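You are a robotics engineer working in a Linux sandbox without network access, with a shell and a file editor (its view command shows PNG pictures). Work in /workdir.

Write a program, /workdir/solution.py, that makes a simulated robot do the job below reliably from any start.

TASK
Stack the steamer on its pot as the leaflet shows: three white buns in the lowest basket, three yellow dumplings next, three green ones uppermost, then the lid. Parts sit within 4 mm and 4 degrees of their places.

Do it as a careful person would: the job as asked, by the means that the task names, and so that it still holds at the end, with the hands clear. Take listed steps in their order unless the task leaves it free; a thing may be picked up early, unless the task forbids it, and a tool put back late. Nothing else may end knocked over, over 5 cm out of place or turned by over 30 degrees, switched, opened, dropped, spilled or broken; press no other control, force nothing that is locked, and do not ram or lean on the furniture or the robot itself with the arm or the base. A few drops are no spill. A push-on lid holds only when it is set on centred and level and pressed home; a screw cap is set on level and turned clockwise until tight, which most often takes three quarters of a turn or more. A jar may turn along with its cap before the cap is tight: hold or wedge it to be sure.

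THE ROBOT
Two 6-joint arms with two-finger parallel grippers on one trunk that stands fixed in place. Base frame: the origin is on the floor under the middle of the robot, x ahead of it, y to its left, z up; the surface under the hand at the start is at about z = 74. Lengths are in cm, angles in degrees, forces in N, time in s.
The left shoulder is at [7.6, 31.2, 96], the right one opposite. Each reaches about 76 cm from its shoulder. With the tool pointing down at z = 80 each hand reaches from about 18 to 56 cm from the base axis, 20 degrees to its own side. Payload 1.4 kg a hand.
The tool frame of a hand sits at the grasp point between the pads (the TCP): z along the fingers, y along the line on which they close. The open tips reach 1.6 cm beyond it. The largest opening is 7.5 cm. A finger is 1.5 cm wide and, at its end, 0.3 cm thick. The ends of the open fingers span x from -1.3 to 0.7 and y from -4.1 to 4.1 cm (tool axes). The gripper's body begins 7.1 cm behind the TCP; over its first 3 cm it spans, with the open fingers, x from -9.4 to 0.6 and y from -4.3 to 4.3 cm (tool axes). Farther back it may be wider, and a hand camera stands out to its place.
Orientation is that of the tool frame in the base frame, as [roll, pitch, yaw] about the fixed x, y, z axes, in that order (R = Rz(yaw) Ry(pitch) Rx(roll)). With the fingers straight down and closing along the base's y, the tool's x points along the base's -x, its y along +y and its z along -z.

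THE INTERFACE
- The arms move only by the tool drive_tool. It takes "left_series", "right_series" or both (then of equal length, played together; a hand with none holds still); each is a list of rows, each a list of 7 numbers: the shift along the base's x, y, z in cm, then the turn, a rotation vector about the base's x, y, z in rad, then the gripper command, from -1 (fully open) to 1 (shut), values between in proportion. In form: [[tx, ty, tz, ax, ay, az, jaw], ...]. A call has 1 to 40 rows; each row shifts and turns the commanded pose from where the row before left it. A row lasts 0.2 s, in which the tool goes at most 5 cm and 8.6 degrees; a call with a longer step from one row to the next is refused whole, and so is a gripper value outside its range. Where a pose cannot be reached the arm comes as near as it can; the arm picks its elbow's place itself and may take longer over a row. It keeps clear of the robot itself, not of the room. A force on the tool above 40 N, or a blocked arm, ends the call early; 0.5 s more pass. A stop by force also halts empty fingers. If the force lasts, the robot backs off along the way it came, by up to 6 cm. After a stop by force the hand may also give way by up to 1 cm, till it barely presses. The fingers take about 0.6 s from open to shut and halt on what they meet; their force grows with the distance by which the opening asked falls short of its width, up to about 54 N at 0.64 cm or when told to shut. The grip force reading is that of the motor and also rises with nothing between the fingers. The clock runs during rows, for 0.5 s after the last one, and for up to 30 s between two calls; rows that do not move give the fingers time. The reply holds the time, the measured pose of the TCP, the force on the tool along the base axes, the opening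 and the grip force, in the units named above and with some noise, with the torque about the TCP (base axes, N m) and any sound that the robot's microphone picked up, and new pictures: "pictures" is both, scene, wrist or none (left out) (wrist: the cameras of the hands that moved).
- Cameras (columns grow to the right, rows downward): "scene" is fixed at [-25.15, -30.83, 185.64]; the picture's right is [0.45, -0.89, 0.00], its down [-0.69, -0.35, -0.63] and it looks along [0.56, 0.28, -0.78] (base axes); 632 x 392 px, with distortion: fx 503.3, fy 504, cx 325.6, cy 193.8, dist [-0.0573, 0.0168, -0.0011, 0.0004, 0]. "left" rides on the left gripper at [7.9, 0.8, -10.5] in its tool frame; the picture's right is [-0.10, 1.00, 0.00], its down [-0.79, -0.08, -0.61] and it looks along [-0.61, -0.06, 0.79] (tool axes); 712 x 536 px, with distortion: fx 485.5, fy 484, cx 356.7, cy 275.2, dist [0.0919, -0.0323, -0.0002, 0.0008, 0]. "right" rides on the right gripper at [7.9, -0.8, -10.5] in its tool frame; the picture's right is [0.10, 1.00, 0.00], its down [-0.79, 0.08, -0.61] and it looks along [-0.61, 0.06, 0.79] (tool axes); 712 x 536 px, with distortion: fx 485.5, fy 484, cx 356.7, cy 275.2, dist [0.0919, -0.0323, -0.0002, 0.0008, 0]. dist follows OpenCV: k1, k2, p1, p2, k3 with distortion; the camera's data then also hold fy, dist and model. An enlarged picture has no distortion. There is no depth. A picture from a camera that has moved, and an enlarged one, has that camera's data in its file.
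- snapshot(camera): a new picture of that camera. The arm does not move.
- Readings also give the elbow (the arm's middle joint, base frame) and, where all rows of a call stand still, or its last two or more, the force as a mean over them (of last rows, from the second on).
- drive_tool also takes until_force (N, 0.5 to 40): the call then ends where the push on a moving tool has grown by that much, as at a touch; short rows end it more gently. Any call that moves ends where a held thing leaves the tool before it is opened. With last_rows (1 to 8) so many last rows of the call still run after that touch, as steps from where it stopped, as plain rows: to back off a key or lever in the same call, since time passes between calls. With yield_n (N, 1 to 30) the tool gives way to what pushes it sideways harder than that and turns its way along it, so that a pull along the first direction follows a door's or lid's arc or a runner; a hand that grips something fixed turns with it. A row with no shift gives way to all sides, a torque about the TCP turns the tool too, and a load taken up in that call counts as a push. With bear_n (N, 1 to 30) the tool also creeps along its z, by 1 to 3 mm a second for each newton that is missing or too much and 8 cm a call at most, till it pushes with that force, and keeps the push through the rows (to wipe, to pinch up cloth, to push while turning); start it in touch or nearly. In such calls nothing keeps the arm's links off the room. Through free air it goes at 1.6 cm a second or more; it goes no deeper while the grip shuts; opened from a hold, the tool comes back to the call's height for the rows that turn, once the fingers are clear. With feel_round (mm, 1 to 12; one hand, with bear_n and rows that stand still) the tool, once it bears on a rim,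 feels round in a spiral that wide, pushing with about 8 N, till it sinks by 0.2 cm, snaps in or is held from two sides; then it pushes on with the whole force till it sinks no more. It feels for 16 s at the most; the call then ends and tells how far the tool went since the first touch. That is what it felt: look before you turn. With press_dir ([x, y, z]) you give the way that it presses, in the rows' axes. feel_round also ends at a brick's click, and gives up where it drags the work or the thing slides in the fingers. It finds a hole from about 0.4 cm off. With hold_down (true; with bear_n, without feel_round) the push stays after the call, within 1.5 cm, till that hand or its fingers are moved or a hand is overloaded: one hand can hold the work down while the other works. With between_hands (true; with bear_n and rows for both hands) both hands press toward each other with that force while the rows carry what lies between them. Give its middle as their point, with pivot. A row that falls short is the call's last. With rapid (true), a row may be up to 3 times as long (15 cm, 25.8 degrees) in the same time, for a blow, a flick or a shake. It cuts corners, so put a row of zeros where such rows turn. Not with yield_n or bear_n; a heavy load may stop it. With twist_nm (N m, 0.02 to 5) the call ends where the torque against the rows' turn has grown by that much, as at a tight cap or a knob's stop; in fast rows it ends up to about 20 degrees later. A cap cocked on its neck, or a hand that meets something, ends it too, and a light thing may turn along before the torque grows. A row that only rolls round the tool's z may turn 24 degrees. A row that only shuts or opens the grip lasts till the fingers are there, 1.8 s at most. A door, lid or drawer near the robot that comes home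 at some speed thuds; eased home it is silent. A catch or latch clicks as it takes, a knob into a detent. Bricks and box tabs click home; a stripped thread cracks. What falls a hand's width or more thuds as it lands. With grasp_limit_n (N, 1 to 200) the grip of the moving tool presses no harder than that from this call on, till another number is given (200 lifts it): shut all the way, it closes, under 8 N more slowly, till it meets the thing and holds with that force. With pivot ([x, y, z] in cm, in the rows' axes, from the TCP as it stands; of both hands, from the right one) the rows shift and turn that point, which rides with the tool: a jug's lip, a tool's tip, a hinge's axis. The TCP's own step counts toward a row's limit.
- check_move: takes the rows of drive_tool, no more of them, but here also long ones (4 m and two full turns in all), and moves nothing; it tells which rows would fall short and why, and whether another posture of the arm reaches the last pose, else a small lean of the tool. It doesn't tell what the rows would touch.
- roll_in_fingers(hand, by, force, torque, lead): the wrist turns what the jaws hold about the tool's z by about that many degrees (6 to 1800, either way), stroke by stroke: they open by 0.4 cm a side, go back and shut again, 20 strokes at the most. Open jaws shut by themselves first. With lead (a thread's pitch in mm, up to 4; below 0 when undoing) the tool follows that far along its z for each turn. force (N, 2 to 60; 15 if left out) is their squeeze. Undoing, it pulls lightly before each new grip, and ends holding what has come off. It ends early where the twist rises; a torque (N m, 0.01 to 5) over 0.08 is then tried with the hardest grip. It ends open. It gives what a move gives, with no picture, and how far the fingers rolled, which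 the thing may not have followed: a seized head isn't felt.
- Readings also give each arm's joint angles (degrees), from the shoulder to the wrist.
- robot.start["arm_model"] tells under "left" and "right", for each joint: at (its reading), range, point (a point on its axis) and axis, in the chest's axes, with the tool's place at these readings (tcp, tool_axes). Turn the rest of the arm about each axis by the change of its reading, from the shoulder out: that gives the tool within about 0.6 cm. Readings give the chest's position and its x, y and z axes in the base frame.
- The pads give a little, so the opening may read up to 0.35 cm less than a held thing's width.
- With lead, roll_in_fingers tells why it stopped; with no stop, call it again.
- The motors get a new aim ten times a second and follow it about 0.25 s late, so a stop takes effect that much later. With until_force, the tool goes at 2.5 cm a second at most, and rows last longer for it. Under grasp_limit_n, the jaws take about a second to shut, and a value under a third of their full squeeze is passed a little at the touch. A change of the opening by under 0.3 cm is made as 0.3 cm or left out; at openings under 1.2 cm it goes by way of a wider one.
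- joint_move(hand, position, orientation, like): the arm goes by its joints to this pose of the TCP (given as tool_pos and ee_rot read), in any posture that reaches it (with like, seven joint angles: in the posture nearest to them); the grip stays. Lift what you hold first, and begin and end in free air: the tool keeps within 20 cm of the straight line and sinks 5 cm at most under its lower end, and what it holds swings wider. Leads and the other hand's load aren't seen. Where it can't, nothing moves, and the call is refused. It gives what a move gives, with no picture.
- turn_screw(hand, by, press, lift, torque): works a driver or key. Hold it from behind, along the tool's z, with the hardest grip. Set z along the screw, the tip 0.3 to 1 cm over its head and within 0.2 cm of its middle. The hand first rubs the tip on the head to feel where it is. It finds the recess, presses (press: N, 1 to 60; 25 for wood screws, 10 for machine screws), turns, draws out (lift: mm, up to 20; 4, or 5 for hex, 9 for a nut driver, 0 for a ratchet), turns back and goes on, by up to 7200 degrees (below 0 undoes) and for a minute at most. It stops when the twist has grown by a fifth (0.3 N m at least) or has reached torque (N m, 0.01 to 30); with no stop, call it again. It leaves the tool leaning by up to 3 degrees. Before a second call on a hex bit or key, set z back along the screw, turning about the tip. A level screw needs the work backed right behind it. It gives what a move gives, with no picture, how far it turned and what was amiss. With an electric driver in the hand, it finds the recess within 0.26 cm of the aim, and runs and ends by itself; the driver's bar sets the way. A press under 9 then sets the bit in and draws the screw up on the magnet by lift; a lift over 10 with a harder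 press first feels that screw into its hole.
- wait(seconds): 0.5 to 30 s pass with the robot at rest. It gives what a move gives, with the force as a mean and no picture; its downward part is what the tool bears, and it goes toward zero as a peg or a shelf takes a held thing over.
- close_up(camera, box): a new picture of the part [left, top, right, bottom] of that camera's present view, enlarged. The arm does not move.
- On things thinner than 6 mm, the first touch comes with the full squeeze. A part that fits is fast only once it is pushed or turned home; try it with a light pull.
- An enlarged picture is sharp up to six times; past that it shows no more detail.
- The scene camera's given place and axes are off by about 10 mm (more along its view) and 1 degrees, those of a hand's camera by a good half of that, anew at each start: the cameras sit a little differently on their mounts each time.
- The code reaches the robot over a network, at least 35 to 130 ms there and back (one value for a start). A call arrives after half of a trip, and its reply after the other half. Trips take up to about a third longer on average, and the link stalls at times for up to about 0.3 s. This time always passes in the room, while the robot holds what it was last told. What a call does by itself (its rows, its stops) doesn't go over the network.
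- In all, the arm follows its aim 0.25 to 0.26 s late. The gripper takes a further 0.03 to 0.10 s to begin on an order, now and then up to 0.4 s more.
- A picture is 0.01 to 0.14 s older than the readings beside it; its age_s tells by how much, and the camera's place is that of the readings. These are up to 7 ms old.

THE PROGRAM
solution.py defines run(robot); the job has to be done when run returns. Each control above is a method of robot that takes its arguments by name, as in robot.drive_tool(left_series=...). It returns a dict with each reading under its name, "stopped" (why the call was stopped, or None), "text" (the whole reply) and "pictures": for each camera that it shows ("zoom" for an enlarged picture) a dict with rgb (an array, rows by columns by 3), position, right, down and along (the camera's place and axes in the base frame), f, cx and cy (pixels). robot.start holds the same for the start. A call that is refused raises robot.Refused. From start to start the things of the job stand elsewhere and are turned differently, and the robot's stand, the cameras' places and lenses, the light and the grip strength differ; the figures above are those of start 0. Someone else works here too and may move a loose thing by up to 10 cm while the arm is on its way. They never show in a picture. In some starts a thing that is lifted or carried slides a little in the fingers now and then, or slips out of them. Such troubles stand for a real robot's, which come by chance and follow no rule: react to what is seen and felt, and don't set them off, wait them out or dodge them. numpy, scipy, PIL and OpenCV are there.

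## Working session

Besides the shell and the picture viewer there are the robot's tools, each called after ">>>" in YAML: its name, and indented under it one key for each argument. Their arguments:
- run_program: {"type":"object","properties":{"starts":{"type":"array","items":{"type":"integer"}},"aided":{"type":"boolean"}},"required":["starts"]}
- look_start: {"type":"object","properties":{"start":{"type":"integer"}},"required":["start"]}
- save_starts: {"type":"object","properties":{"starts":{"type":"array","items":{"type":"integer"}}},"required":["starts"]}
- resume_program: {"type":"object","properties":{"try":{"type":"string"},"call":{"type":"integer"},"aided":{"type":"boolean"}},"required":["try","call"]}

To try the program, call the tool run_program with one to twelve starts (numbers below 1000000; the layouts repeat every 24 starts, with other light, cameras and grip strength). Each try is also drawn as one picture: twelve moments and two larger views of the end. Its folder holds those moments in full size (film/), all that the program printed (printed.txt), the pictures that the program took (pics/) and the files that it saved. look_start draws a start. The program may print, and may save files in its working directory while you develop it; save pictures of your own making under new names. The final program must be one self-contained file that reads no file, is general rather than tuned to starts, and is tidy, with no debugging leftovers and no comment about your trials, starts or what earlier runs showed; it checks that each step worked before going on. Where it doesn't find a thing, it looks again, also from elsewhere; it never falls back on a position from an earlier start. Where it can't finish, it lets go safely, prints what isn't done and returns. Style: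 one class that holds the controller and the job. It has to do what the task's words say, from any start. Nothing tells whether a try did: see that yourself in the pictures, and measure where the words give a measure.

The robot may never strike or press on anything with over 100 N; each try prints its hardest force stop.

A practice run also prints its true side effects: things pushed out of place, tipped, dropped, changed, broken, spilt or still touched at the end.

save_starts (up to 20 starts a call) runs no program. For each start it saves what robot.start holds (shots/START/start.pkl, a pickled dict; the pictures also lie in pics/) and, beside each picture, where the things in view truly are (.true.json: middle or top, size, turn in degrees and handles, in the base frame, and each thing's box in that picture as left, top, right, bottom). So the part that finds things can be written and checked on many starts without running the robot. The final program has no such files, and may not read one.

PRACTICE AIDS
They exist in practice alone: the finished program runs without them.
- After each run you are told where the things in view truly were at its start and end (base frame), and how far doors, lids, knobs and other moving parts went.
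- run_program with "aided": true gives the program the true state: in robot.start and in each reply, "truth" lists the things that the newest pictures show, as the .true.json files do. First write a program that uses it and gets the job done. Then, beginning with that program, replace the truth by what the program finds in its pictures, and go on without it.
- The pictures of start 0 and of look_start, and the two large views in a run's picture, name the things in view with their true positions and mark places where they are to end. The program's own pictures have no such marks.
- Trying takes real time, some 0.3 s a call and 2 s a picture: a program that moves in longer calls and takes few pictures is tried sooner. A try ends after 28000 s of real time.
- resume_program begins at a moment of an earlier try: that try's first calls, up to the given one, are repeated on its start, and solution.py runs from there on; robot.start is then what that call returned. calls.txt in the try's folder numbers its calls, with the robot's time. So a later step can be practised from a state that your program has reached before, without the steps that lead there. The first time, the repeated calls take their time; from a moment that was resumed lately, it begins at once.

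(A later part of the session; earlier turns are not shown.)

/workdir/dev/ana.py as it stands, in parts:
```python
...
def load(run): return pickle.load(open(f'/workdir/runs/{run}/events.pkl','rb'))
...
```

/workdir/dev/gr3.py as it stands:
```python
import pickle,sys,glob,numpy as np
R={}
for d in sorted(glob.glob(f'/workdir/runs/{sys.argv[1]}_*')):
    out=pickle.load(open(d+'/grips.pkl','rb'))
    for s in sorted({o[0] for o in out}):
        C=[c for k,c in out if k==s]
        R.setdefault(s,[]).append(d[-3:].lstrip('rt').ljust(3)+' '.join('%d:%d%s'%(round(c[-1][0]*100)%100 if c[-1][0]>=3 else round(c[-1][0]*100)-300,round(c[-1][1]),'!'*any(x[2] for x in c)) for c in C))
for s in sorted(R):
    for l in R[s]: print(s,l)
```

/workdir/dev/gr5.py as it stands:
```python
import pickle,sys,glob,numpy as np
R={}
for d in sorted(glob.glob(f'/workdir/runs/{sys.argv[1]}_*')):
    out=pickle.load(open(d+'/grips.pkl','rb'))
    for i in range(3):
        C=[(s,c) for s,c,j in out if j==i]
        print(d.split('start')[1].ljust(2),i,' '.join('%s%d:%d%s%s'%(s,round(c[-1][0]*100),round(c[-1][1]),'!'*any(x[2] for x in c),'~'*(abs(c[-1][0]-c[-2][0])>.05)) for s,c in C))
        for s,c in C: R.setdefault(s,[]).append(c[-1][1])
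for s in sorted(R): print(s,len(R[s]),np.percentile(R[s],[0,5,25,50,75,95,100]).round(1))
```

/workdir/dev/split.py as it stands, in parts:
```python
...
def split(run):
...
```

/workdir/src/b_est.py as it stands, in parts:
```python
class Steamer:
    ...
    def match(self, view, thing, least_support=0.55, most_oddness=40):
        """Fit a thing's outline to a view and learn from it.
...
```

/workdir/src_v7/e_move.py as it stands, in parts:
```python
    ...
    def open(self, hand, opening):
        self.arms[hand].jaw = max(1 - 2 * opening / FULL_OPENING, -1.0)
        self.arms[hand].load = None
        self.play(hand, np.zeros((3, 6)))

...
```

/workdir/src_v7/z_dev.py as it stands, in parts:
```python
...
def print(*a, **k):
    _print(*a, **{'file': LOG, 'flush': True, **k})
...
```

```bash
cd /workdir/dev; python gr3.py 025 | cut -c1-230; echo; python gr5.py 030 | cut -c1-400
```

```text
D 0  41:1! 23:2 23:2 26:2! 37:1! 39:0! 41:1! 41:1! 26:1! 37:1! 39:1! 41:1! 41:0! 41:0 41:0 41:0 41:0 41:0 41:0 41:0 41:0 41:0 41:0 41:0 41:0 41:0 41:0 41:0 41:0 41:0 41:0 41:0 41:0 41:0 41:0 41:0
D 3  41:2! 25:2! 38:2! 41:1! 38:0! 38:0 38:0 38:0 38:0 38:0 38:0 38:0 38:0 38:0 38:0 38:0 38:0 38:0 38:0 38:0 38:0 38:0 38:0 38:0 38:0 38:0 38:0 38:0 38:0 38:0 38:0 38:0 38:0 38:0 38:0 38:0
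D 6  25:2! 38:1! 30:2 38:0! 38:0 38:0 38:0 38:0 38:0 38:0 38:0 38:0 38:0 38:0 38:0 38:0 38:0 38:0 38:0 38:0 38:0 38:0 38:0 38:0 38:0 38:0 38:0 38:0 38:0 38:0 38:0 38:0 38:0 38:0 38:0 38:0
D 8  40:0 40:1 38:0 38:0 38:0 38:0 38:0 38:0 38:0 38:0 38:0 38:0 38:0 37:0 37:0 37:0 37:0 37:0 37:0 37:0 37:0 35:0 35:0 44:0 44:0 44:0 44:0 44:0 44:0 44:0 42:0 42:0 40:0 40:0 40:0 40:0
E 0  43:1 45:1 48:0 21:2 43:1 45:1 48:1 12:3 45:1 45:0 6:4 45:0 6:4 21:2 1:5 43:1 45:1 45:1 48:0 6:5 48:1 50:1 19:2 19:2 4:4 45:1 45:1 12:2 43:1 45:1 48:1 17:2 17:3 17:3 48:1 12:3
E 3  50:0 50:1 44:1 44:1 47:1 47:1 50:1 50:1 44:1 10:4 53:1 44:1 44:1 47:1 50:1 25:2 47:1 10:4 44:1 44:1 47:1 50:1 50:1 41:1 7:4 47:1 50:0 50:1 53:1 7:4 50:0 50:1 44:1 44:1 47:1 47:1
E 6  41:1 43:0 43:1 -19:8 33:1 -30:1 17:1 17:1 20:1 12:1 15:1 17:2 20:1 20:1 12:1 15:2 -14:4 -24:5 -17:4 17:1 17:1 20:0 20:0 15:2 17:1 17:1 20:1 20:0 12:1 15:1 17:1 20:1 20:1 12:1 17:0 17:1
E 8  47:0 47:0 13:3 46:1 47:1 47:1 49:1 -25:6 17:1 19:1 20:1 13:2 17:1 19:1 20:1 20:0 13:1 17:1 19:1 20:1 20:1 22:0 24:1 17:1 19:1 20:0 22:1 13:1 17:1 -7:3 24:0 17:1 19:0 -5:3 17:0 19:1
F 0  34:1 37:0 39:1 26:2 12:3 43:1 37:2 39:1 39:2 41:0 32:1 34:1 37:1 39:1 41:1 32:1 34:2 37:0 39:0 4:4 -3:4 41:0 12:3 34:1 37:1 12:3 34:1 -3:5 39:1 6:4 37:0 39:1 41:1 41:1 32:1 -1:4
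F 3  41:1 41:1 35:2 38:1 38:1 41:1 35:2 38:1 47:0 41:1 32:2 35:2 38:1 41:1 32:2 35:2 38:1 41:1 32:1 44:0 38:1 47:1 41:1 35:1 35:1 38:1 41:1 32:2 35:2 38:1 41:1 32:1 35:2 38:1 41:1 32:2
F 6  41:1 33:2 35:1 38:1 41:1 33:1 35:1 38:1 41:0 33:1 35:1 38:1 41:1 43:1 22:3 35:1 38:1 48:1 41:1 43:1 35:1 38:1 41:1 43:0 -35:5
F 8  22:2 35:2 38:2 40:1 42:1 22:3 -7:5 37:1 38:1 38:1 40:1 33:1 35:2 37:1 38:1 40:1 31:1 35:1 37:1 1:4 33:1 -1:4 40:1 40:1 35:1 35:1 1:4 33:2 35:1 2:4 35:1 37:2 38:1 40:1 40:1 35:1
G 1  32:0! 32:0 32:0 32:0 32:0 32:0 32:0 32:0 32:0 32:0 32:0 32:0 32:0 32:0 32:0 32:0 32:0 32:0 32:0 32:0 32:0 32:0 32:0 32:0 32:0 32:0 32:0 32:0 32:0 32:0 32:0 32:0 32:0 32:0 32:0 32:0
G 10 22:1 33:1! 37:1! 37:1! 33:0 33:0 33:0 33:0 33:0 33:0 33:0 33:0 37:0 37:0 37:0 37:0 37:0 37:0 37:0 37:0 37:0 37:0 37:0 37:0 37:0 37:0 37:0 37:0 37:0 37:0 37:0 37:0 37:0 37:0 37:0 37:0
G 12 30:2! 30:2! 23:2! 38:1! 33:0! 33:0 33:1 34:0 34:1 34:1 34:0 36:0 36:0 36:0 36:0 36:0 36:0 36:0 36:0 36:0 36:0 36:0 36:0 36:0 36:0 36:0 36:0 36:0 36:0 36:0 36:0 36:0 36:0 36:0 36:0 36:0
G 2  28:2! 21:2! 35:2! 37:1! 19:3! 28:2! 30:1! 33:2! 36:1! 30:2! 30:2! 35:1! 36:1! 30:2! 26:2! 30:2! 30:2! 28:2! 30:2! 30:2! 35:2! 36:1! 30:2! 30:2! 35:2! 37:1! 30:2! 30:2! 33:1! 36:2! 30:1! 28:2! 21:3! 30:2! 26:2! 39:0!
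G 4  20:2 33:1 34:1! 36:1 33:0!
G 5  37:1 30:0! 33:0 33:1 33:0 37:0 37:0 37:0 37:0 37:0 37:0 37:0 37:0 37:0 37:0 37:0 37:0 37:0 37:0 37:0 37:0 37:0 37:0 37:0 37:0 37:0 37:0 37:0 37:0 37:0 37:0 37:0 37:0 37:0 37:0 37:0
G 7  17:2! 23:2! 33:1! 20:2! 27:2 27:2! 27:2! 27:1! 17:2! 23:1! 23:2! 23:2 20:2! 27:2! 27:2! 20:2! 27:2! 17:2! 23:2! 17:2 23:2 23:2 27:1! 17:2 20:2 33:1 37:1 17:2! 27:2 37:0! 37:0 37:0 37:0 37:0 37:0 37:0
G 9  30:2! 25:2! 36:1! 23:2! 36:2! 38:0 36:0 36:0 36:1 36:0 38:0 38:0 38:1 40:0 40:0 40:0 40:0 40:0 40:0 40:0 40:0 40:0 40:0 40:0 40:0 40:0 32:0 32:0 32:0 34:0 34:0 34:0 34:0 36:0 36:0 36:0
H 1  43:0 41:0! 41:0 41:0 23:0 23:1 43:0 43:0 43:0 43:0 26:1 45:0 26:1 45:0 45:0 45:0 45:0 45:0 45:0 28:0 26:4 43:0 43:0 43:0 23:0 43:0 43:0 43:0 43:0 43:0 43:0 43:0 26:1 45:0 45:0 45:0
H 10 48:0 44:1! 44:0! 44:0 44:0 44:0 44:0 44:0 44:0 44:0 44:0 44:0 44:0 44:0 44:0 44:0 44:0 44:0 44:0 44:0 44:0 44:0 26:0 26:1 44:0 44:0 26:1 48:0 48:0 48:0 26:0 48:0 48:0 48:0 48:0 48:0
H 12 38:0! 23:2 42:0 42:0 42:0 42:0 42:0 42:0 42:0 42:0 42:0 44:0 44:0 23:1 44:0 44:0 44:0 44:0 23:0 25:0 46:0 26:0 46:0 46:0 46:0 46:0 46:0 26:1 28:0 30:0 26:0 46:0 26:0 28:0 50:0 25:1
H 2  32:2 43:1 44:1 39:0! 30:0 42:0 23:1 23:0 44:0 44:0 25:1 28:1 47:0 47:0 28:0 44:0 28:1 50:0 23:1 23:0 44:0 26:1 46:0 46:0 28:0 29:4 37:0 46:0 46:0 46:0 46:0 28:1 47:0 47:0 47:0 47:0
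H 4  42:1 46:1 46:1 47:1 49:0 15:2! 46:1 47:0 49:1 50:1 42:1 44:1 46:1 47:1 47:1 34:0! 46:0 46:0 26:1 28:1 30:0 28:4 46:0 26:1 22:1 23:1 42:0 23:0 44:0 44:0 44:0 44:0 44:0 44:0 25:1 46:0
H 5  37:0! 27:0 27:0 50:0 23:0 23:0 43:0 23:0 23:0 43:0 43:0 27:1 46:0 46:0 27:0 27:0 23:2 43:0 43:0 23:0 23:1 23:0 43:0 43:0 43:0 23:1 23:0 46:0 27:0 27:0 27:0 46:0 46:0 27:0 46:0 27:0
H 7  -36:12!
H 9  32:4! 44:0 44:0 44:0 25:0 46:0 46:0 46:0 46:0 46:0 46:0 46:0 46:0 46:0 46:0 46:0 46:0 46:0 46:0 46:0 46:0 25:0 46:0 46:0 46:0 28:1 23:2 42:0 42:0 42:0 42:0 42:0 42:0 42:0 42:0 23:1
I 1  45:1 48:1 50:0 50:0 8:3 50:1 4:4 45:1 48:0 48:0 23:2 43:1 8:4 21:3 4:4 45:1 48:1 21:3 6:3 48:0 50:1 23:2 19:3 23:2 43:1 45:1 48:1 48:1 23:2 43:1 45:0 48:0 21:2 43:1 45:1 45:1
I 10 15:3 44:1 48:1 48:1 48:0 51:1 3:4 11:4 44:0 7:4 48:1 48:0 51:1 40:1 44:1 48:1 48:1 11:4 40:1 44:0 44:1 48:1 48:1 51:1 26:2 48:1 48:1 48:1 51:1 40:1 44:1 48:1 48:1 48:1 51:0 51:1
I 12 46:1 47:1 47:0 23:2 44:0 6:4 47:1 49:1 15:3 20:3 44:1 46:1 22:3 42:1 6:4 46:1 47:1 22:2 44:1 46:1 47:1 47:0 49:0 23:2 7:4 49:1 14:3 6:4 7:4 22:2 6:4 46:1 47:1 49:1 7:4 23:3
I 2  49:1 8:3 42:1 11:4 43:0 9:4 7:3 36:1 47:1 49:1 -17:15 -23:4 21:1 7:2 21:2 22:1 7:3 21:2 23:1 25:1 26:1 28:1 21:1 23:1 8:2 21:1 7:2 19:2 30:1 7:2 28:1 21:1 7:2 19:2 22:1 7:2
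I 4  38:2 14:3 2:4 44:0 46:1 1:4 42:0 42:1 44:1 46:1 20:2 41:0 7:3 2:5 42:1 46:0 46:0 47:0 47:1 -2:5 18:2 6:4 47:1 47:1 15:3 46:1 47:1 47:1 23:2 46:1 46:1 47:0 49:0 33:9 47:1 49:0
I 5  7:4 46:0 46:0 -19:5 0:4 43:1 17:2 14:3 0:4 14:3 -23:6 20:2 4:3 7:3 30:0 30:1 7:3 17:1 20:1 23:1 23:2 10:3 30:1 23:1 7:3 20:1 0:3 23:1 23:1 27:1 20:2 20:1 23:1 23:1 17:2 20:0
I 7  14:3 0:4 14:2 0:4 0:4 14:2 0:4 14:2 0:4 14:3 0:5 14:2 -19:6 4:3 17:1 20:1 4:3 23:1 17:1 20:1 23:1 7:2 30:1 20:1 23:1 17:2 20:2 20:1 23:1 17:2 20:1 20:1 23:1 23:1 17:2 20:1
I 9  44:1 7:4 7:4 13:3 44:1 46:1 49:1 49:1 23:2 46:1 15:3 46:1 46:1 -10:5 7:3 30:1 9:3 2:4 4:3 28:2 7:4 32:1 9:3 9:3 15:3 4:4 11:2 40:0 15:2 30:1 15:2 7:3 30:1 40:1 -42:4

0  0 A345:2 B354:2 C341:3 D348:3 A337:4 B334:4 C330:5 D334:3 A341:3 B348:2 C337:3 D352:2 A339:3 B337:3 C337:4 D376:0 A343:3 B350:2 C345:2 D376:0 A343:3 B332:4 C341:3 D374:1 A332:4 B341:3 C332:4 D348:3 A332:4 B348:2 C343:3 D350:3 A345:3 B330:4 C332:4 D348:3
0  1 B345:3 C341:3 D339:3 A345:3 B343:3 C334:4 D376:1 A352:2 B348:2 C345:2 D370:1 A345:3 B332:4 C341:3 D383:1 A365:2 B352:2 C348:3 D341:4 A348:2 B326:5 C352:3 D374:1 A330:4 B356:3 C352:2 D356:2 A352:2 B354:2 C350:3 D383:0 A348:2 B352:2 C350:2 D381:0 A297:6
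0  2 C341:3 D374:0 A350:2 B343:3 C341:3 D365:2 A341:3 B326:5 C343:3 D339:4 A343:2 B350:2 C339:3 D345:2 A323:5 B341:3 C348:3 D352:2 A348:3 B352:2 C334:4 D367:2 A328:4 B352:2 C328:5 D378:1 A345:3 B352:2 C332:4 D337:4 A323:5 B350:2 C332:4 D356:2 A352:2 B348:2
14 0 A338:3 B345:3 C330:4 D355:2 A350:3 B355:2 C327:5 D365:1 A350:2 B355:2 C330:4 D338:3 A345:2 B342:3 C340:3 D355:2 A333:4 B335:4 C335:4 D377:1 A345:3 B350:3 C333:4 D375:1 A335:4 B350:2 C340:4 D355:2 A340:3 B355:2 C352:2 D375:1 A350:3 B365:1 C335:3 D367:1
14 1 B345:3 C327:4 D352:2 A340:3 B325:5 C330:4 D373:1 A340:2 B323:5 C348:2 D335:3 A325:5 B323:5 C340:4 D345:2 A325:5 B350:2 C338:3 D370:0 A327:5 B327:5 C335:3 D367:1 A362:2 B325:5 C342:3 D385:0 A350:2 B345:3 C330:4 D283:6~ A295:3 B317:2 C288:4 D300:2 A315:1
14 2 C342:3 D345:3 A342:2 B340:3 C338:3 D335:3 A350:2 B325:4 C320:6 D350:2 A330:5 B365:1 C335:4 D367:1 A283:6 B325:2 C305:3 D302:4 A310:3 B323:2 C270:7 D312:1 A300:2 B295:2 C298:3 D320:1 A295:3 B310:2 C290:3 D320:2 A283:4 B298:2 C275:6 D320:1 A295:3 B310:2
2  0 A339:3 B344:3 C329:5 D335:4 A342:3 B339:4 C337:3 D371:1 A365:2 B337:4 C330:5 D374:1 A335:4 B336:3 C344:3 D349:2 A337:4 B354:3 C342:4 D337:3 A337:4 B353:3 C349:3 D354:2 A350:2 B346:3 C351:2 D356:2 A351:2 B340:3 C347:3 D351:2 A340:3 B339:3 C346:3 D360:2
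2  1 B329:4 C337:4 D370:0 A332:4 B365:2 C336:4 D370:0 A354:2 B326:5 C326:5 D377:0 A344:2 B350:3 C333:4 D358:2 A344:3 B350:2 C339:3 D379:1 A328:4 B328:5 C283:7 D328:1 A312:2 B295:4 C297:4 D337:1 A305:3 B328:1 C307:3 D302:3 A309:2 B323:1 C295:4 D304:3 A294:4
2  2 C350:2 D356:2 A329:4 B356:2 C337:3 D343:3 A333:4 B368:2 C346:3 D377:1 A353:2 B349:2 C339:4 D379:0 A311:5 B337:2 C326:3 D326:3 A351:1 B286:6 C287:5 D329:1 A323:1 B311:2 C287:6 D339:0 A280:6 B307:2 C302:3 D308:2 A321:1 B298:3 C297:3 D328:2 A305:2 B288:4
22 0 A339:3 B353:2 C328:4 D353:2 A342:3 B347:3 C330:5 D361:2 A347:3 B353:2 C328:5 D378:1 A339:3 B344:3 C342:3 D356:2 A350:2 B339:4 C336:3 D370:1 A344:2 B336:4 C342:3 D336:3 A342:3 B347:2 C339:3 D347:2 A342:3 B347:2 C344:3 D367:1 A342:3 B350:2 C347:2 D367:1
22 1 B344:3 C322:5 D375:1 A333:4 B367:1 C344:2 D358:1 A344:3 B350:2 C339:3 D370:1 A330:4 B356:2 C322:6 D372:1 A367:2 B353:2 C347:3 D370:1 A347:3 B344:3 C319:6 D353:2 A339:3 B302:5 C319:3 D274:6 A311:2 B280:5 C283:4 D291:3 A314:1 B300:2 C274:6 D300:2 A314:1
22 2 C347:2 D350:2 A344:3 B350:1 C339:3 D347:2 A353:2 B339:4 C336:3 D370:1 A344:3 B350:2 C339:3 D344:2 A342:4 B347:2 C336:3 D347:2 A361:2 B339:3 C339:4 D280:4~ A308:3 B322:2 C286:5 D328:1 A277:6 B266:5
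A 106 [1.  1.4 2.4 2.8 3.6 5.3 6. ]
B 106 [0.8 1.4 2.2 2.6 3.5 4.8 5.7]
C 106 [1.8 2.4 2.9 3.3 4.2 5.6 6.8]
D 106 [0.1 0.4 0.9 1.6 2.5 3.7 5.9]
```

```bash
cd /workdir/dev; cat > wd.py <<'EOF'
import glob,re,sys,numpy as np
W={}
for b in sys.argv[1].split(','):
  for d in sorted(glob.glob(f'/workdir/runs/{b}_*')):
    for l in open(d+'/dev.log'):
        m=re.match(r'closed (\w+) (\S+)',l)
        if m: W.setdefault(m.group(1),[]).append(float(m.group(2)))
for k in('green','bun','shumai'): print(k,len(W[k]),np.round(sorted(W[k]),2).tolist())
EOF
python wd.py 031,033,035,036; grep -h "side effects" ../runs/03[1356]_*/*.txt 2>/dev/null | head; ls ../runs/036_start63 | head -20 | tr '\n' ' '; sed -n 440,445p ../runs/036_start63/calls.txt | cut -c1-300
```

```text
green 130 [2.71, 2.93, 3.07, 3.16, 3.19, 3.19, 3.2, 3.26, 3.27, 3.28, 3.28, 3.28, 3.28, 3.3, 3.3, 3.3, 3.31, 3.32, 3.32, 3.32, 3.32, 3.33, 3.33, 3.33, 3.33, 3.34, 3.34, 3.35, 3.35, 3.36, 3.36, 3.36, 3.36, 3.36, 3.36, 3.36, 3.36, 3.36, 3.37, 3.38, 3.38, 3.39, 3.39, 3.4, 3.42, 3.42, 3.42, 3.42, 3.42, 3.42, 3.42, 3.42, 3.42, 3.43, 3.43, 3.43, 3.43, 3.43, 3.43, 3.43, 3.44, 3.44, 3.44, 3.44, 3.44, 3.45, 3.45, 3.45, 3.45, 3.45, 3.45, 3.45, 3.45, 3.46, 3.46, 3.46, 3.46, 3.46, 3.46, 3.46, 3.46, 3.46, 3.46, 3.46, 3.46, 3.46, 3.46, 3.47, 3.47, 3.48, 3.48, 3.48, 3.48, 3.48, 3.49, 3.49, 3.5, 3.5, 3.5, 3.51, 3.51, 3.51, 3.51, 3.52, 3.53, 3.54, 3.54, 3.55, 3.55, 3.55, 3.56, 3.56, 3.56, 3.56, 3.56, 3.57, 3.58, 3.59, 3.6, 3.6, 3.6, 3.61, 3.63, 3.63, 3.63, 3.63, 3.64, 3.66, 3.71, 3.72]
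bun 177 [0.0, 0.01, 3.22, 3.3, 3.5, 3.5, 3.61, 3.67, 3.69, 3.69, 3.7, 3.71, 3.72, 3.72, 3.72, 3.75, 3.75, 3.76, 3.77, 3.78, 3.78, 3.78, 3.78, 3.79, 3.81, 3.81, 3.82, 3.82, 3.84, 3.84, 3.84, 3.85, 3.85, 3.86, 3.86, 3.86, 3.86, 3.86, 3.87, 3.87, 3.88, 3.88, 3.89, 3.89, 3.89, 3.89, 3.89, 3.89, 3.89, 3.9, 3.9, 3.91, 3.92, 3.92, 3.93, 3.93, 3.94, 3.94, 3.95, 3.95, 3.96, 3.96, 3.96, 3.96, 3.96, 3.96, 3.97, 3.98, 3.98, 3.98, 3.98, 4.0, 4.0, 4.0, 4.0, 4.01, 4.02, 4.02, 4.02, 4.02, 4.03, 4.03, 4.03, 4.03, 4.03, 4.03, 4.03, 4.03, 4.03, 4.03, 4.03, 4.04, 4.04, 4.04, 4.04, 4.04, 4.05, 4.05, 4.05, 4.05, 4.05, 4.05, 4.05, 4.05, 4.05, 4.05, 4.05, 4.05, 4.05, 4.05, 4.05, 4.05, 4.05, 4.05, 4.05, 4.05, 4.05, 4.05, 4.05, 4.05, 4.05, 4.05, 4.06, 4.06, 4.06, 4.06, 4.06, 4.06, 4.06, 4.06, 4.06, 4.06, 4.06, 4.06, 4.06, 4.06, 4.06, 4.06, 4.06, 4.06, 4.06, 4.06, 4.06, 4.06, 4.07, 4.07, 4.08, 4.08, 4.08, 4.08, 4.09, 4.12, 4.12, 4.12, 4.12, 4.12, 4.12, 4.13, 4.13, 4.13, 4.13, 4.14, 4.14, 4.14, 4.14, 4.14, 4.14, 4.15, 4.15, 4.15, 4.16, 4.16, 4.18, 4.2, 4.2, 4.2, 4.22]
shumai 164 [2.25, 2.81, 2.83, 2.84, 2.88, 2.9, 2.9, 2.91, 2.91, 2.91, 2.92, 2.92, 2.92, 2.92, 2.92, 2.92, 2.93, 2.93, 2.93, 2.93, 2.94, 2.94, 2.94, 2.94, 2.94, 2.94, 2.94, 2.94, 2.94, 2.94, 2.94, 2.95, 2.95, 2.95, 2.95, 2.95, 2.95, 2.96, 2.96, 2.96, 2.96, 2.96, 2.96, 2.96, 2.96, 2.96, 2.96, 2.97, 2.97, 2.97, 2.97, 2.97, 2.97, 2.97, 2.98, 2.98, 2.98, 2.98, 2.98, 2.98, 2.99, 2.99, 3.0, 3.0, 3.0, 3.0, 3.0, 3.0, 3.0, 3.0, 3.01, 3.01, 3.02, 3.02, 3.02, 3.02, 3.02, 3.02, 3.02, 3.02, 3.04, 3.04, 3.04, 3.04, 3.04, 3.04, 3.05, 3.05, 3.05, 3.06, 3.06, 3.06, 3.06, 3.06, 3.06, 3.07, 3.07, 3.07, 3.08, 3.08, 3.08, 3.08, 3.08, 3.08, 3.08, 3.08, 3.09, 3.09, 3.09, 3.1, 3.1, 3.1, 3.1, 3.1, 3.1, 3.11, 3.11, 3.11, 3.11, 3.11, 3.11, 3.12, 3.12, 3.12, 3.12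, 3.12, 3.12, 3.12, 3.12, 3.13, 3.13, 3.14, 3.14, 3.14, 3.14, 3.14, 3.14, 3.14, 3.14, 3.15, 3.15, 3.15, 3.15, 3.16, 3.16, 3.17, 3.17, 3.17, 3.18, 3.19, 3.19, 3.19, 3.19, 3.2, 3.2, 3.21, 3.21, 3.21, 3.22, 3.22, 3.25, 3.28, 3.29, 3.36]
calls.txt dev.log events.pkl film film.png moves.pkl pics printed.txt solution.py v047.jpg v050.jpg v061.jpg v063.jpg v067.jpg v071.jpg v078.jpg v082.jpg v089.jpg v092.jpg v101.jpg 440 859.4 s drive_tool
441 861.2 s drive_tool
442 867.1 s drive_tool
443 868.2 s wait
444 868.3 s snapshot
445 870.8 s drive_tool
```

```bash
cd /workdir/dev; cat > air.py <<'EOF'
import pickle,glob,numpy as np
E={}
for d in sorted(glob.glob('/workdir/runs/025_*')):
    air=pickle.load(open(d+'/air.pkl','rb'))
    for k,(w,t,r) in enumerate(air):
        if k>3: E.setdefault((w,k%2),[]).extend([x[0]-w for x in r])
for k in E: print(k,len(E[k]),np.percentile(E[k],[0,0.5,1,2,5,25,50,75,95,99,100]).round(2))
for d in sorted(glob.glob('/workdir/runs/025_*')):
    out=pickle.load(open(d+'/grips.pkl','rb'))
    for i,(s,c) in enumerate(out):
        if min(x[0] for x in c)<2.9 and s in 'DGH': print(d[-8:],s,i,c)
air=pickle.load(open('/workdir/runs/025_start0/air.pkl','rb'))
for a in air[:24]: print(a)
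EOF
python air.py; grep -n "stopped" ../runs/025_start0/calls.txt | head -3; cat ../runs/025_start0/dev.log | grep EVENT | cut -c1-200 | head -5
```

```text
(4.15, 0) 456 [-0.06 -0.06 -0.06 -0.06 -0.06 -0.06 -0.06 -0.05 -0.04 -0.04 -0.04]
(4.15, 1) 456 [-0.06 -0.06 -0.06 -0.06 -0.06 -0.06 -0.06 -0.05 -0.04 -0.04 -0.04]
(3.2, 0) 456 [-0.02 -0.02 -0.02 -0.02 -0.02 -0.01  0.    0.    0.01  0.01  0.01]
(3.2, 1) 456 [-0.02 -0.02 -0.02 -0.02 -0.02 -0.01  0.    0.    0.01  0.01  0.01]
5_start4 G 4 [(4.16, 0.0, False, 182.9), (3.66, 0.1, False, 183.8), (2.59, 10.8, True, 184.7), (3.33, 0.0, False, 185.6)]
5_start7 H 36 [(4.19, 0.1, False, 341.8), (3.5, 0.2, False, 342.8), (2.64, 11.9, True, 343.6)]
(4.15, 1.0, [(4.09, 0.1), (4.09, 0.1)])
(4.15, 1.8, [(4.09, 0.1), (4.09, 0.0)])
(3.2, 2.9, [(3.19, 0.1), (3.19, 0.0)])
(3.2, 3.7, [(3.19, 0.1), (3.19, 0.1)])
(4.15, 4.7, [(4.09, 0.0), (4.09, 0.1)])
(4.15, 5.5, [(4.09, 0.0), (4.09, 0.0)])
(3.2, 6.5, [(3.19, 0.0), (3.19, 0.0)])
(3.2, 7.3, [(3.19, 0.0), (3.19, 0.0)])
(4.15, 8.3, [(4.09, 0.0), (4.09, 0.0)])
(4.15, 9.2, [(4.09, 0.0), (4.09, 0.0)])
(3.2, 10.0, [(3.19, 0.0), (3.19, 0.0)])
(3.2, 10.8, [(3.19, 0.1), (3.19, 0.0)])
(4.15, 11.9, [(4.09, 0.1), (4.09, 0.2)])
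(4.15, 12.7, [(4.09, 0.0), (4.09, 0.1)])
(3.2, 13.5, [(3.19, 0.3), (3.19, 0.0)])
(3.2, 14.3, [(3.19, 0.0), (3.19, 0.1)])
(4.15, 15.4, [(4.09, 0.1), (4.09, 0.0)])
(4.15, 16.2, [(4.09, 0.0), (4.09, 0.1)])
(3.2, 17.4, [(3.19, 0.0), (3.19, 0.1)])
(3.2, 18.2, [(3.19, 0.1), (3.19, 0.1)])
(4.15, 19.2, [(4.09, 0.1), (4.09, 0.0)])
(4.15, 20.1, [(4.09, 0.1), (4.09, 0.1)])
(3.2, 21.1, [(3.19, 0.1), (3.19, 0.0)])
(3.2, 21.9, [(3.19, 0.1), (3.19, 0.0)])
EVENT 137 stopped in row 1 (left hand): the held thing left the tool; the commanded pose is now the measured one []
EVENT 145 stopped in row 1 (left hand): the held thing left the tool; the commanded pose is now the measured one []
EVENT 148 stopped in row 1 (left hand): the held thing left the tool; the commanded pose is now the measured one []
EVENT 151 stopped in row 1 (left hand): the held thing left the tool; the commanded pose is now the measured one []
EVENT 154 stopped in row 1 (left hand): the held thing left the tool; the commanded pose is now the measured one []
```

```bash
cd /workdir/dev; cat > air2.py <<'EOF'
import pickle,glob,numpy as np,sys
for d in sorted(glob.glob('/workdir/runs/025_*')):
    out=pickle.load(open(d+'/grips.pkl','rb'))
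    for S in sys.argv[1]:
        C=[c for s,c in out if s==S]
        if C: print(S,d[-2:],' | '.join(' '.join('%.2f/%.1f%s'%(x[0],x[1],'!'*x[2]) for x in c[1:]) for c in C[:int(sys.argv[2])]))
EOF
python air2.py D 6; python air2.py G 6;  python air2.py H 6
```

```text
D t0 3.41/1.2 3.41/0.6! | 3.23/1.3 3.23/1.8 | 3.23/1.4 3.23/1.8 | 3.26/1.6! 3.26/1.5 | 3.37/0.8! 3.37/1.2 | 3.39/0.6! 3.39/0.5
D t3 3.41/1.4! 3.41/1.5 | 3.25/2.0! 3.25/2.0 | 3.38/0.8! 3.38/1.6 | 3.41/1.5! 3.41/0.8 | 3.38/0.4! 3.38/0.0 | 3.38/0.2 3.38/0.1
D t6 3.25/1.5! 3.25/1.7 | 3.38/1.2! 3.38/1.4 | 3.30/1.4 3.30/2.0 | 3.38/1.0! 3.38/0.1 | 3.38/0.0 3.38/0.1 | 3.38/0.0 3.38/0.0
D t8 3.40/0.0 3.40/0.1 | 3.40/0.1 3.40/0.6 | 3.38/0.0 3.38/0.1 | 3.38/0.0 3.38/0.0 | 3.38/0.1 3.38/0.0 | 3.38/0.2 3.38/0.1
G t1 3.70/0.0 3.41/0.1! 3.32/0.0 | 3.72/0.0 3.32/0.0 3.32/0.0 | 3.72/0.0 3.32/0.0 3.32/0.0 | 3.72/0.1 3.32/0.2 3.32/0.0 | 3.72/0.0 3.32/0.0 3.32/0.1 | 3.72/0.0 3.32/0.0 3.32/0.0
G 10 3.70/0.0 3.22/1.4 3.22/1.3 | 3.74/0.1 3.33/0.9! 3.33/0.6 | 3.74/0.0 3.37/1.3! 3.37/0.7 | 3.66/0.0 3.37/1.2 3.37/0.8! | 3.66/0.0 3.33/0.1 3.33/0.0 | 3.74/0.0 3.33/0.0 3.33/0.1
G 12 3.66/0.2 3.30/1.7! 3.30/1.7 | 3.70/0.0 3.30/1.4! 3.30/1.9 | 3.70/0.0 3.23/2.6! 3.23/2.1 | 3.74/0.0 3.38/1.3! 3.38/1.4 | 3.66/0.1 3.30/4.1! 3.33/0.5 | 3.71/0.1 3.33/0.2 3.33/0.3
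G t2 3.70/0.1 3.28/1.7! 3.28/1.8 | 3.67/0.0 3.22/2.8! 3.21/2.4 | 3.71/0.0 3.35/2.0! 3.35/1.6 | 3.74/0.1 3.37/1.9! 3.37/1.1 | 3.67/0.1 3.19/2.5! 3.19/2.7 | 3.70/0.0 3.28/1.6! 3.28/1.6
G t4 3.70/0.0 3.20/1.8 3.20/1.7 | 3.70/0.0 3.33/0.7 3.33/1.1 | 3.71/0.0 3.34/1.1! 3.34/1.2 | 3.74/0.0 3.34/0.7 3.36/0.8 | 3.66/0.1 2.59/10.8! 3.33/0.0
G t5 3.66/0.0 3.37/1.2 3.37/0.8 | 3.70/0.1 3.40/0.5! 3.30/0.2 | 3.70/0.1 3.33/0.5 3.33/0.4 | 3.73/0.1 3.33/0.7 3.33/0.8 | 3.73/0.0 3.33/0.4 3.33/0.1 | 3.73/0.2 3.37/0.9 3.37/0.4
G t7 3.70/0.0 3.17/2.2! 3.17/1.9 | 3.70/0.2 3.23/1.5! 3.23/2.2 | 3.73/0.1 3.33/0.2! 3.33/1.0 | 3.73/0.1 3.20/1.9! 3.20/2.2 | 3.70/0.1 3.27/1.1 3.27/1.8 | 3.66/0.0 3.27/1.8! 3.27/1.9
G t9 3.70/0.1 3.30/1.6! 3.30/1.7 | 3.70/0.1 3.23/1.8! 3.25/1.6 | 3.76/0.1 3.36/0.8 3.36/1.2! | 3.67/0.1 3.21/2.2! 3.23/2.1 | 3.74/0.1 3.36/1.2! 3.36/1.7 | 3.65/0.0 3.38/0.1 3.38/0.3
H t1 3.43/0.6 3.43/0.5 | 3.45/1.4 3.41/0.2! | 3.41/0.0 3.41/0.1 | 3.41/0.0 3.41/0.1 | 3.23/0.6 3.23/0.4 | 3.23/0.5 3.23/0.9
H 10 3.48/1.1 3.48/0.1 | 3.48/0.4 3.44/0.8! | 3.37/4.5! 3.44/0.2 | 3.44/0.2 3.44/0.0 | 3.44/0.0 3.44/0.0 | 3.44/0.0 3.44/0.1
H 12 3.50/0.8 3.38/0.1! | 3.22/1.3 3.23/1.8 | 3.42/0.1 3.42/0.0 | 3.42/0.1 3.42/0.0 | 3.42/0.0 3.42/0.0 | 3.42/0.0 3.42/0.1
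H t2 3.33/1.8 3.32/1.8 | 3.44/1.3 3.43/1.0 | 3.44/0.8 3.44/0.7 | 3.39/0.1! 3.39/0.1 | 3.30/0.7 3.30/0.4 | 3.42/0.5 3.42/0.3
H t4 3.42/0.8 3.42/0.9 | 3.46/1.5 3.46/0.8 | 3.47/1.0 3.46/1.1 | 3.47/1.0 3.47/0.7 | 3.49/1.3 3.49/0.2 | 3.50/0.9 3.15/2.3!
H t5 3.56/0.7 3.37/0.1! | 3.27/0.2 3.27/0.3 | 3.27/0.0 3.27/0.3 | 3.20/2.0 3.50/0.1 | 3.23/0.3 3.23/0.3 | 3.23/0.8 3.23/0.3
H t7 3.50/0.2 2.64/11.9!
H t9 3.46/0.2 3.32/4.1! | 3.44/0.1 3.44/0.0 | 3.44/0.2 3.44/0.1 | 3.44/0.1 3.44/0.1 | 3.28/0.9 3.25/0.0 | 3.46/0.0 3.46/0.1
```

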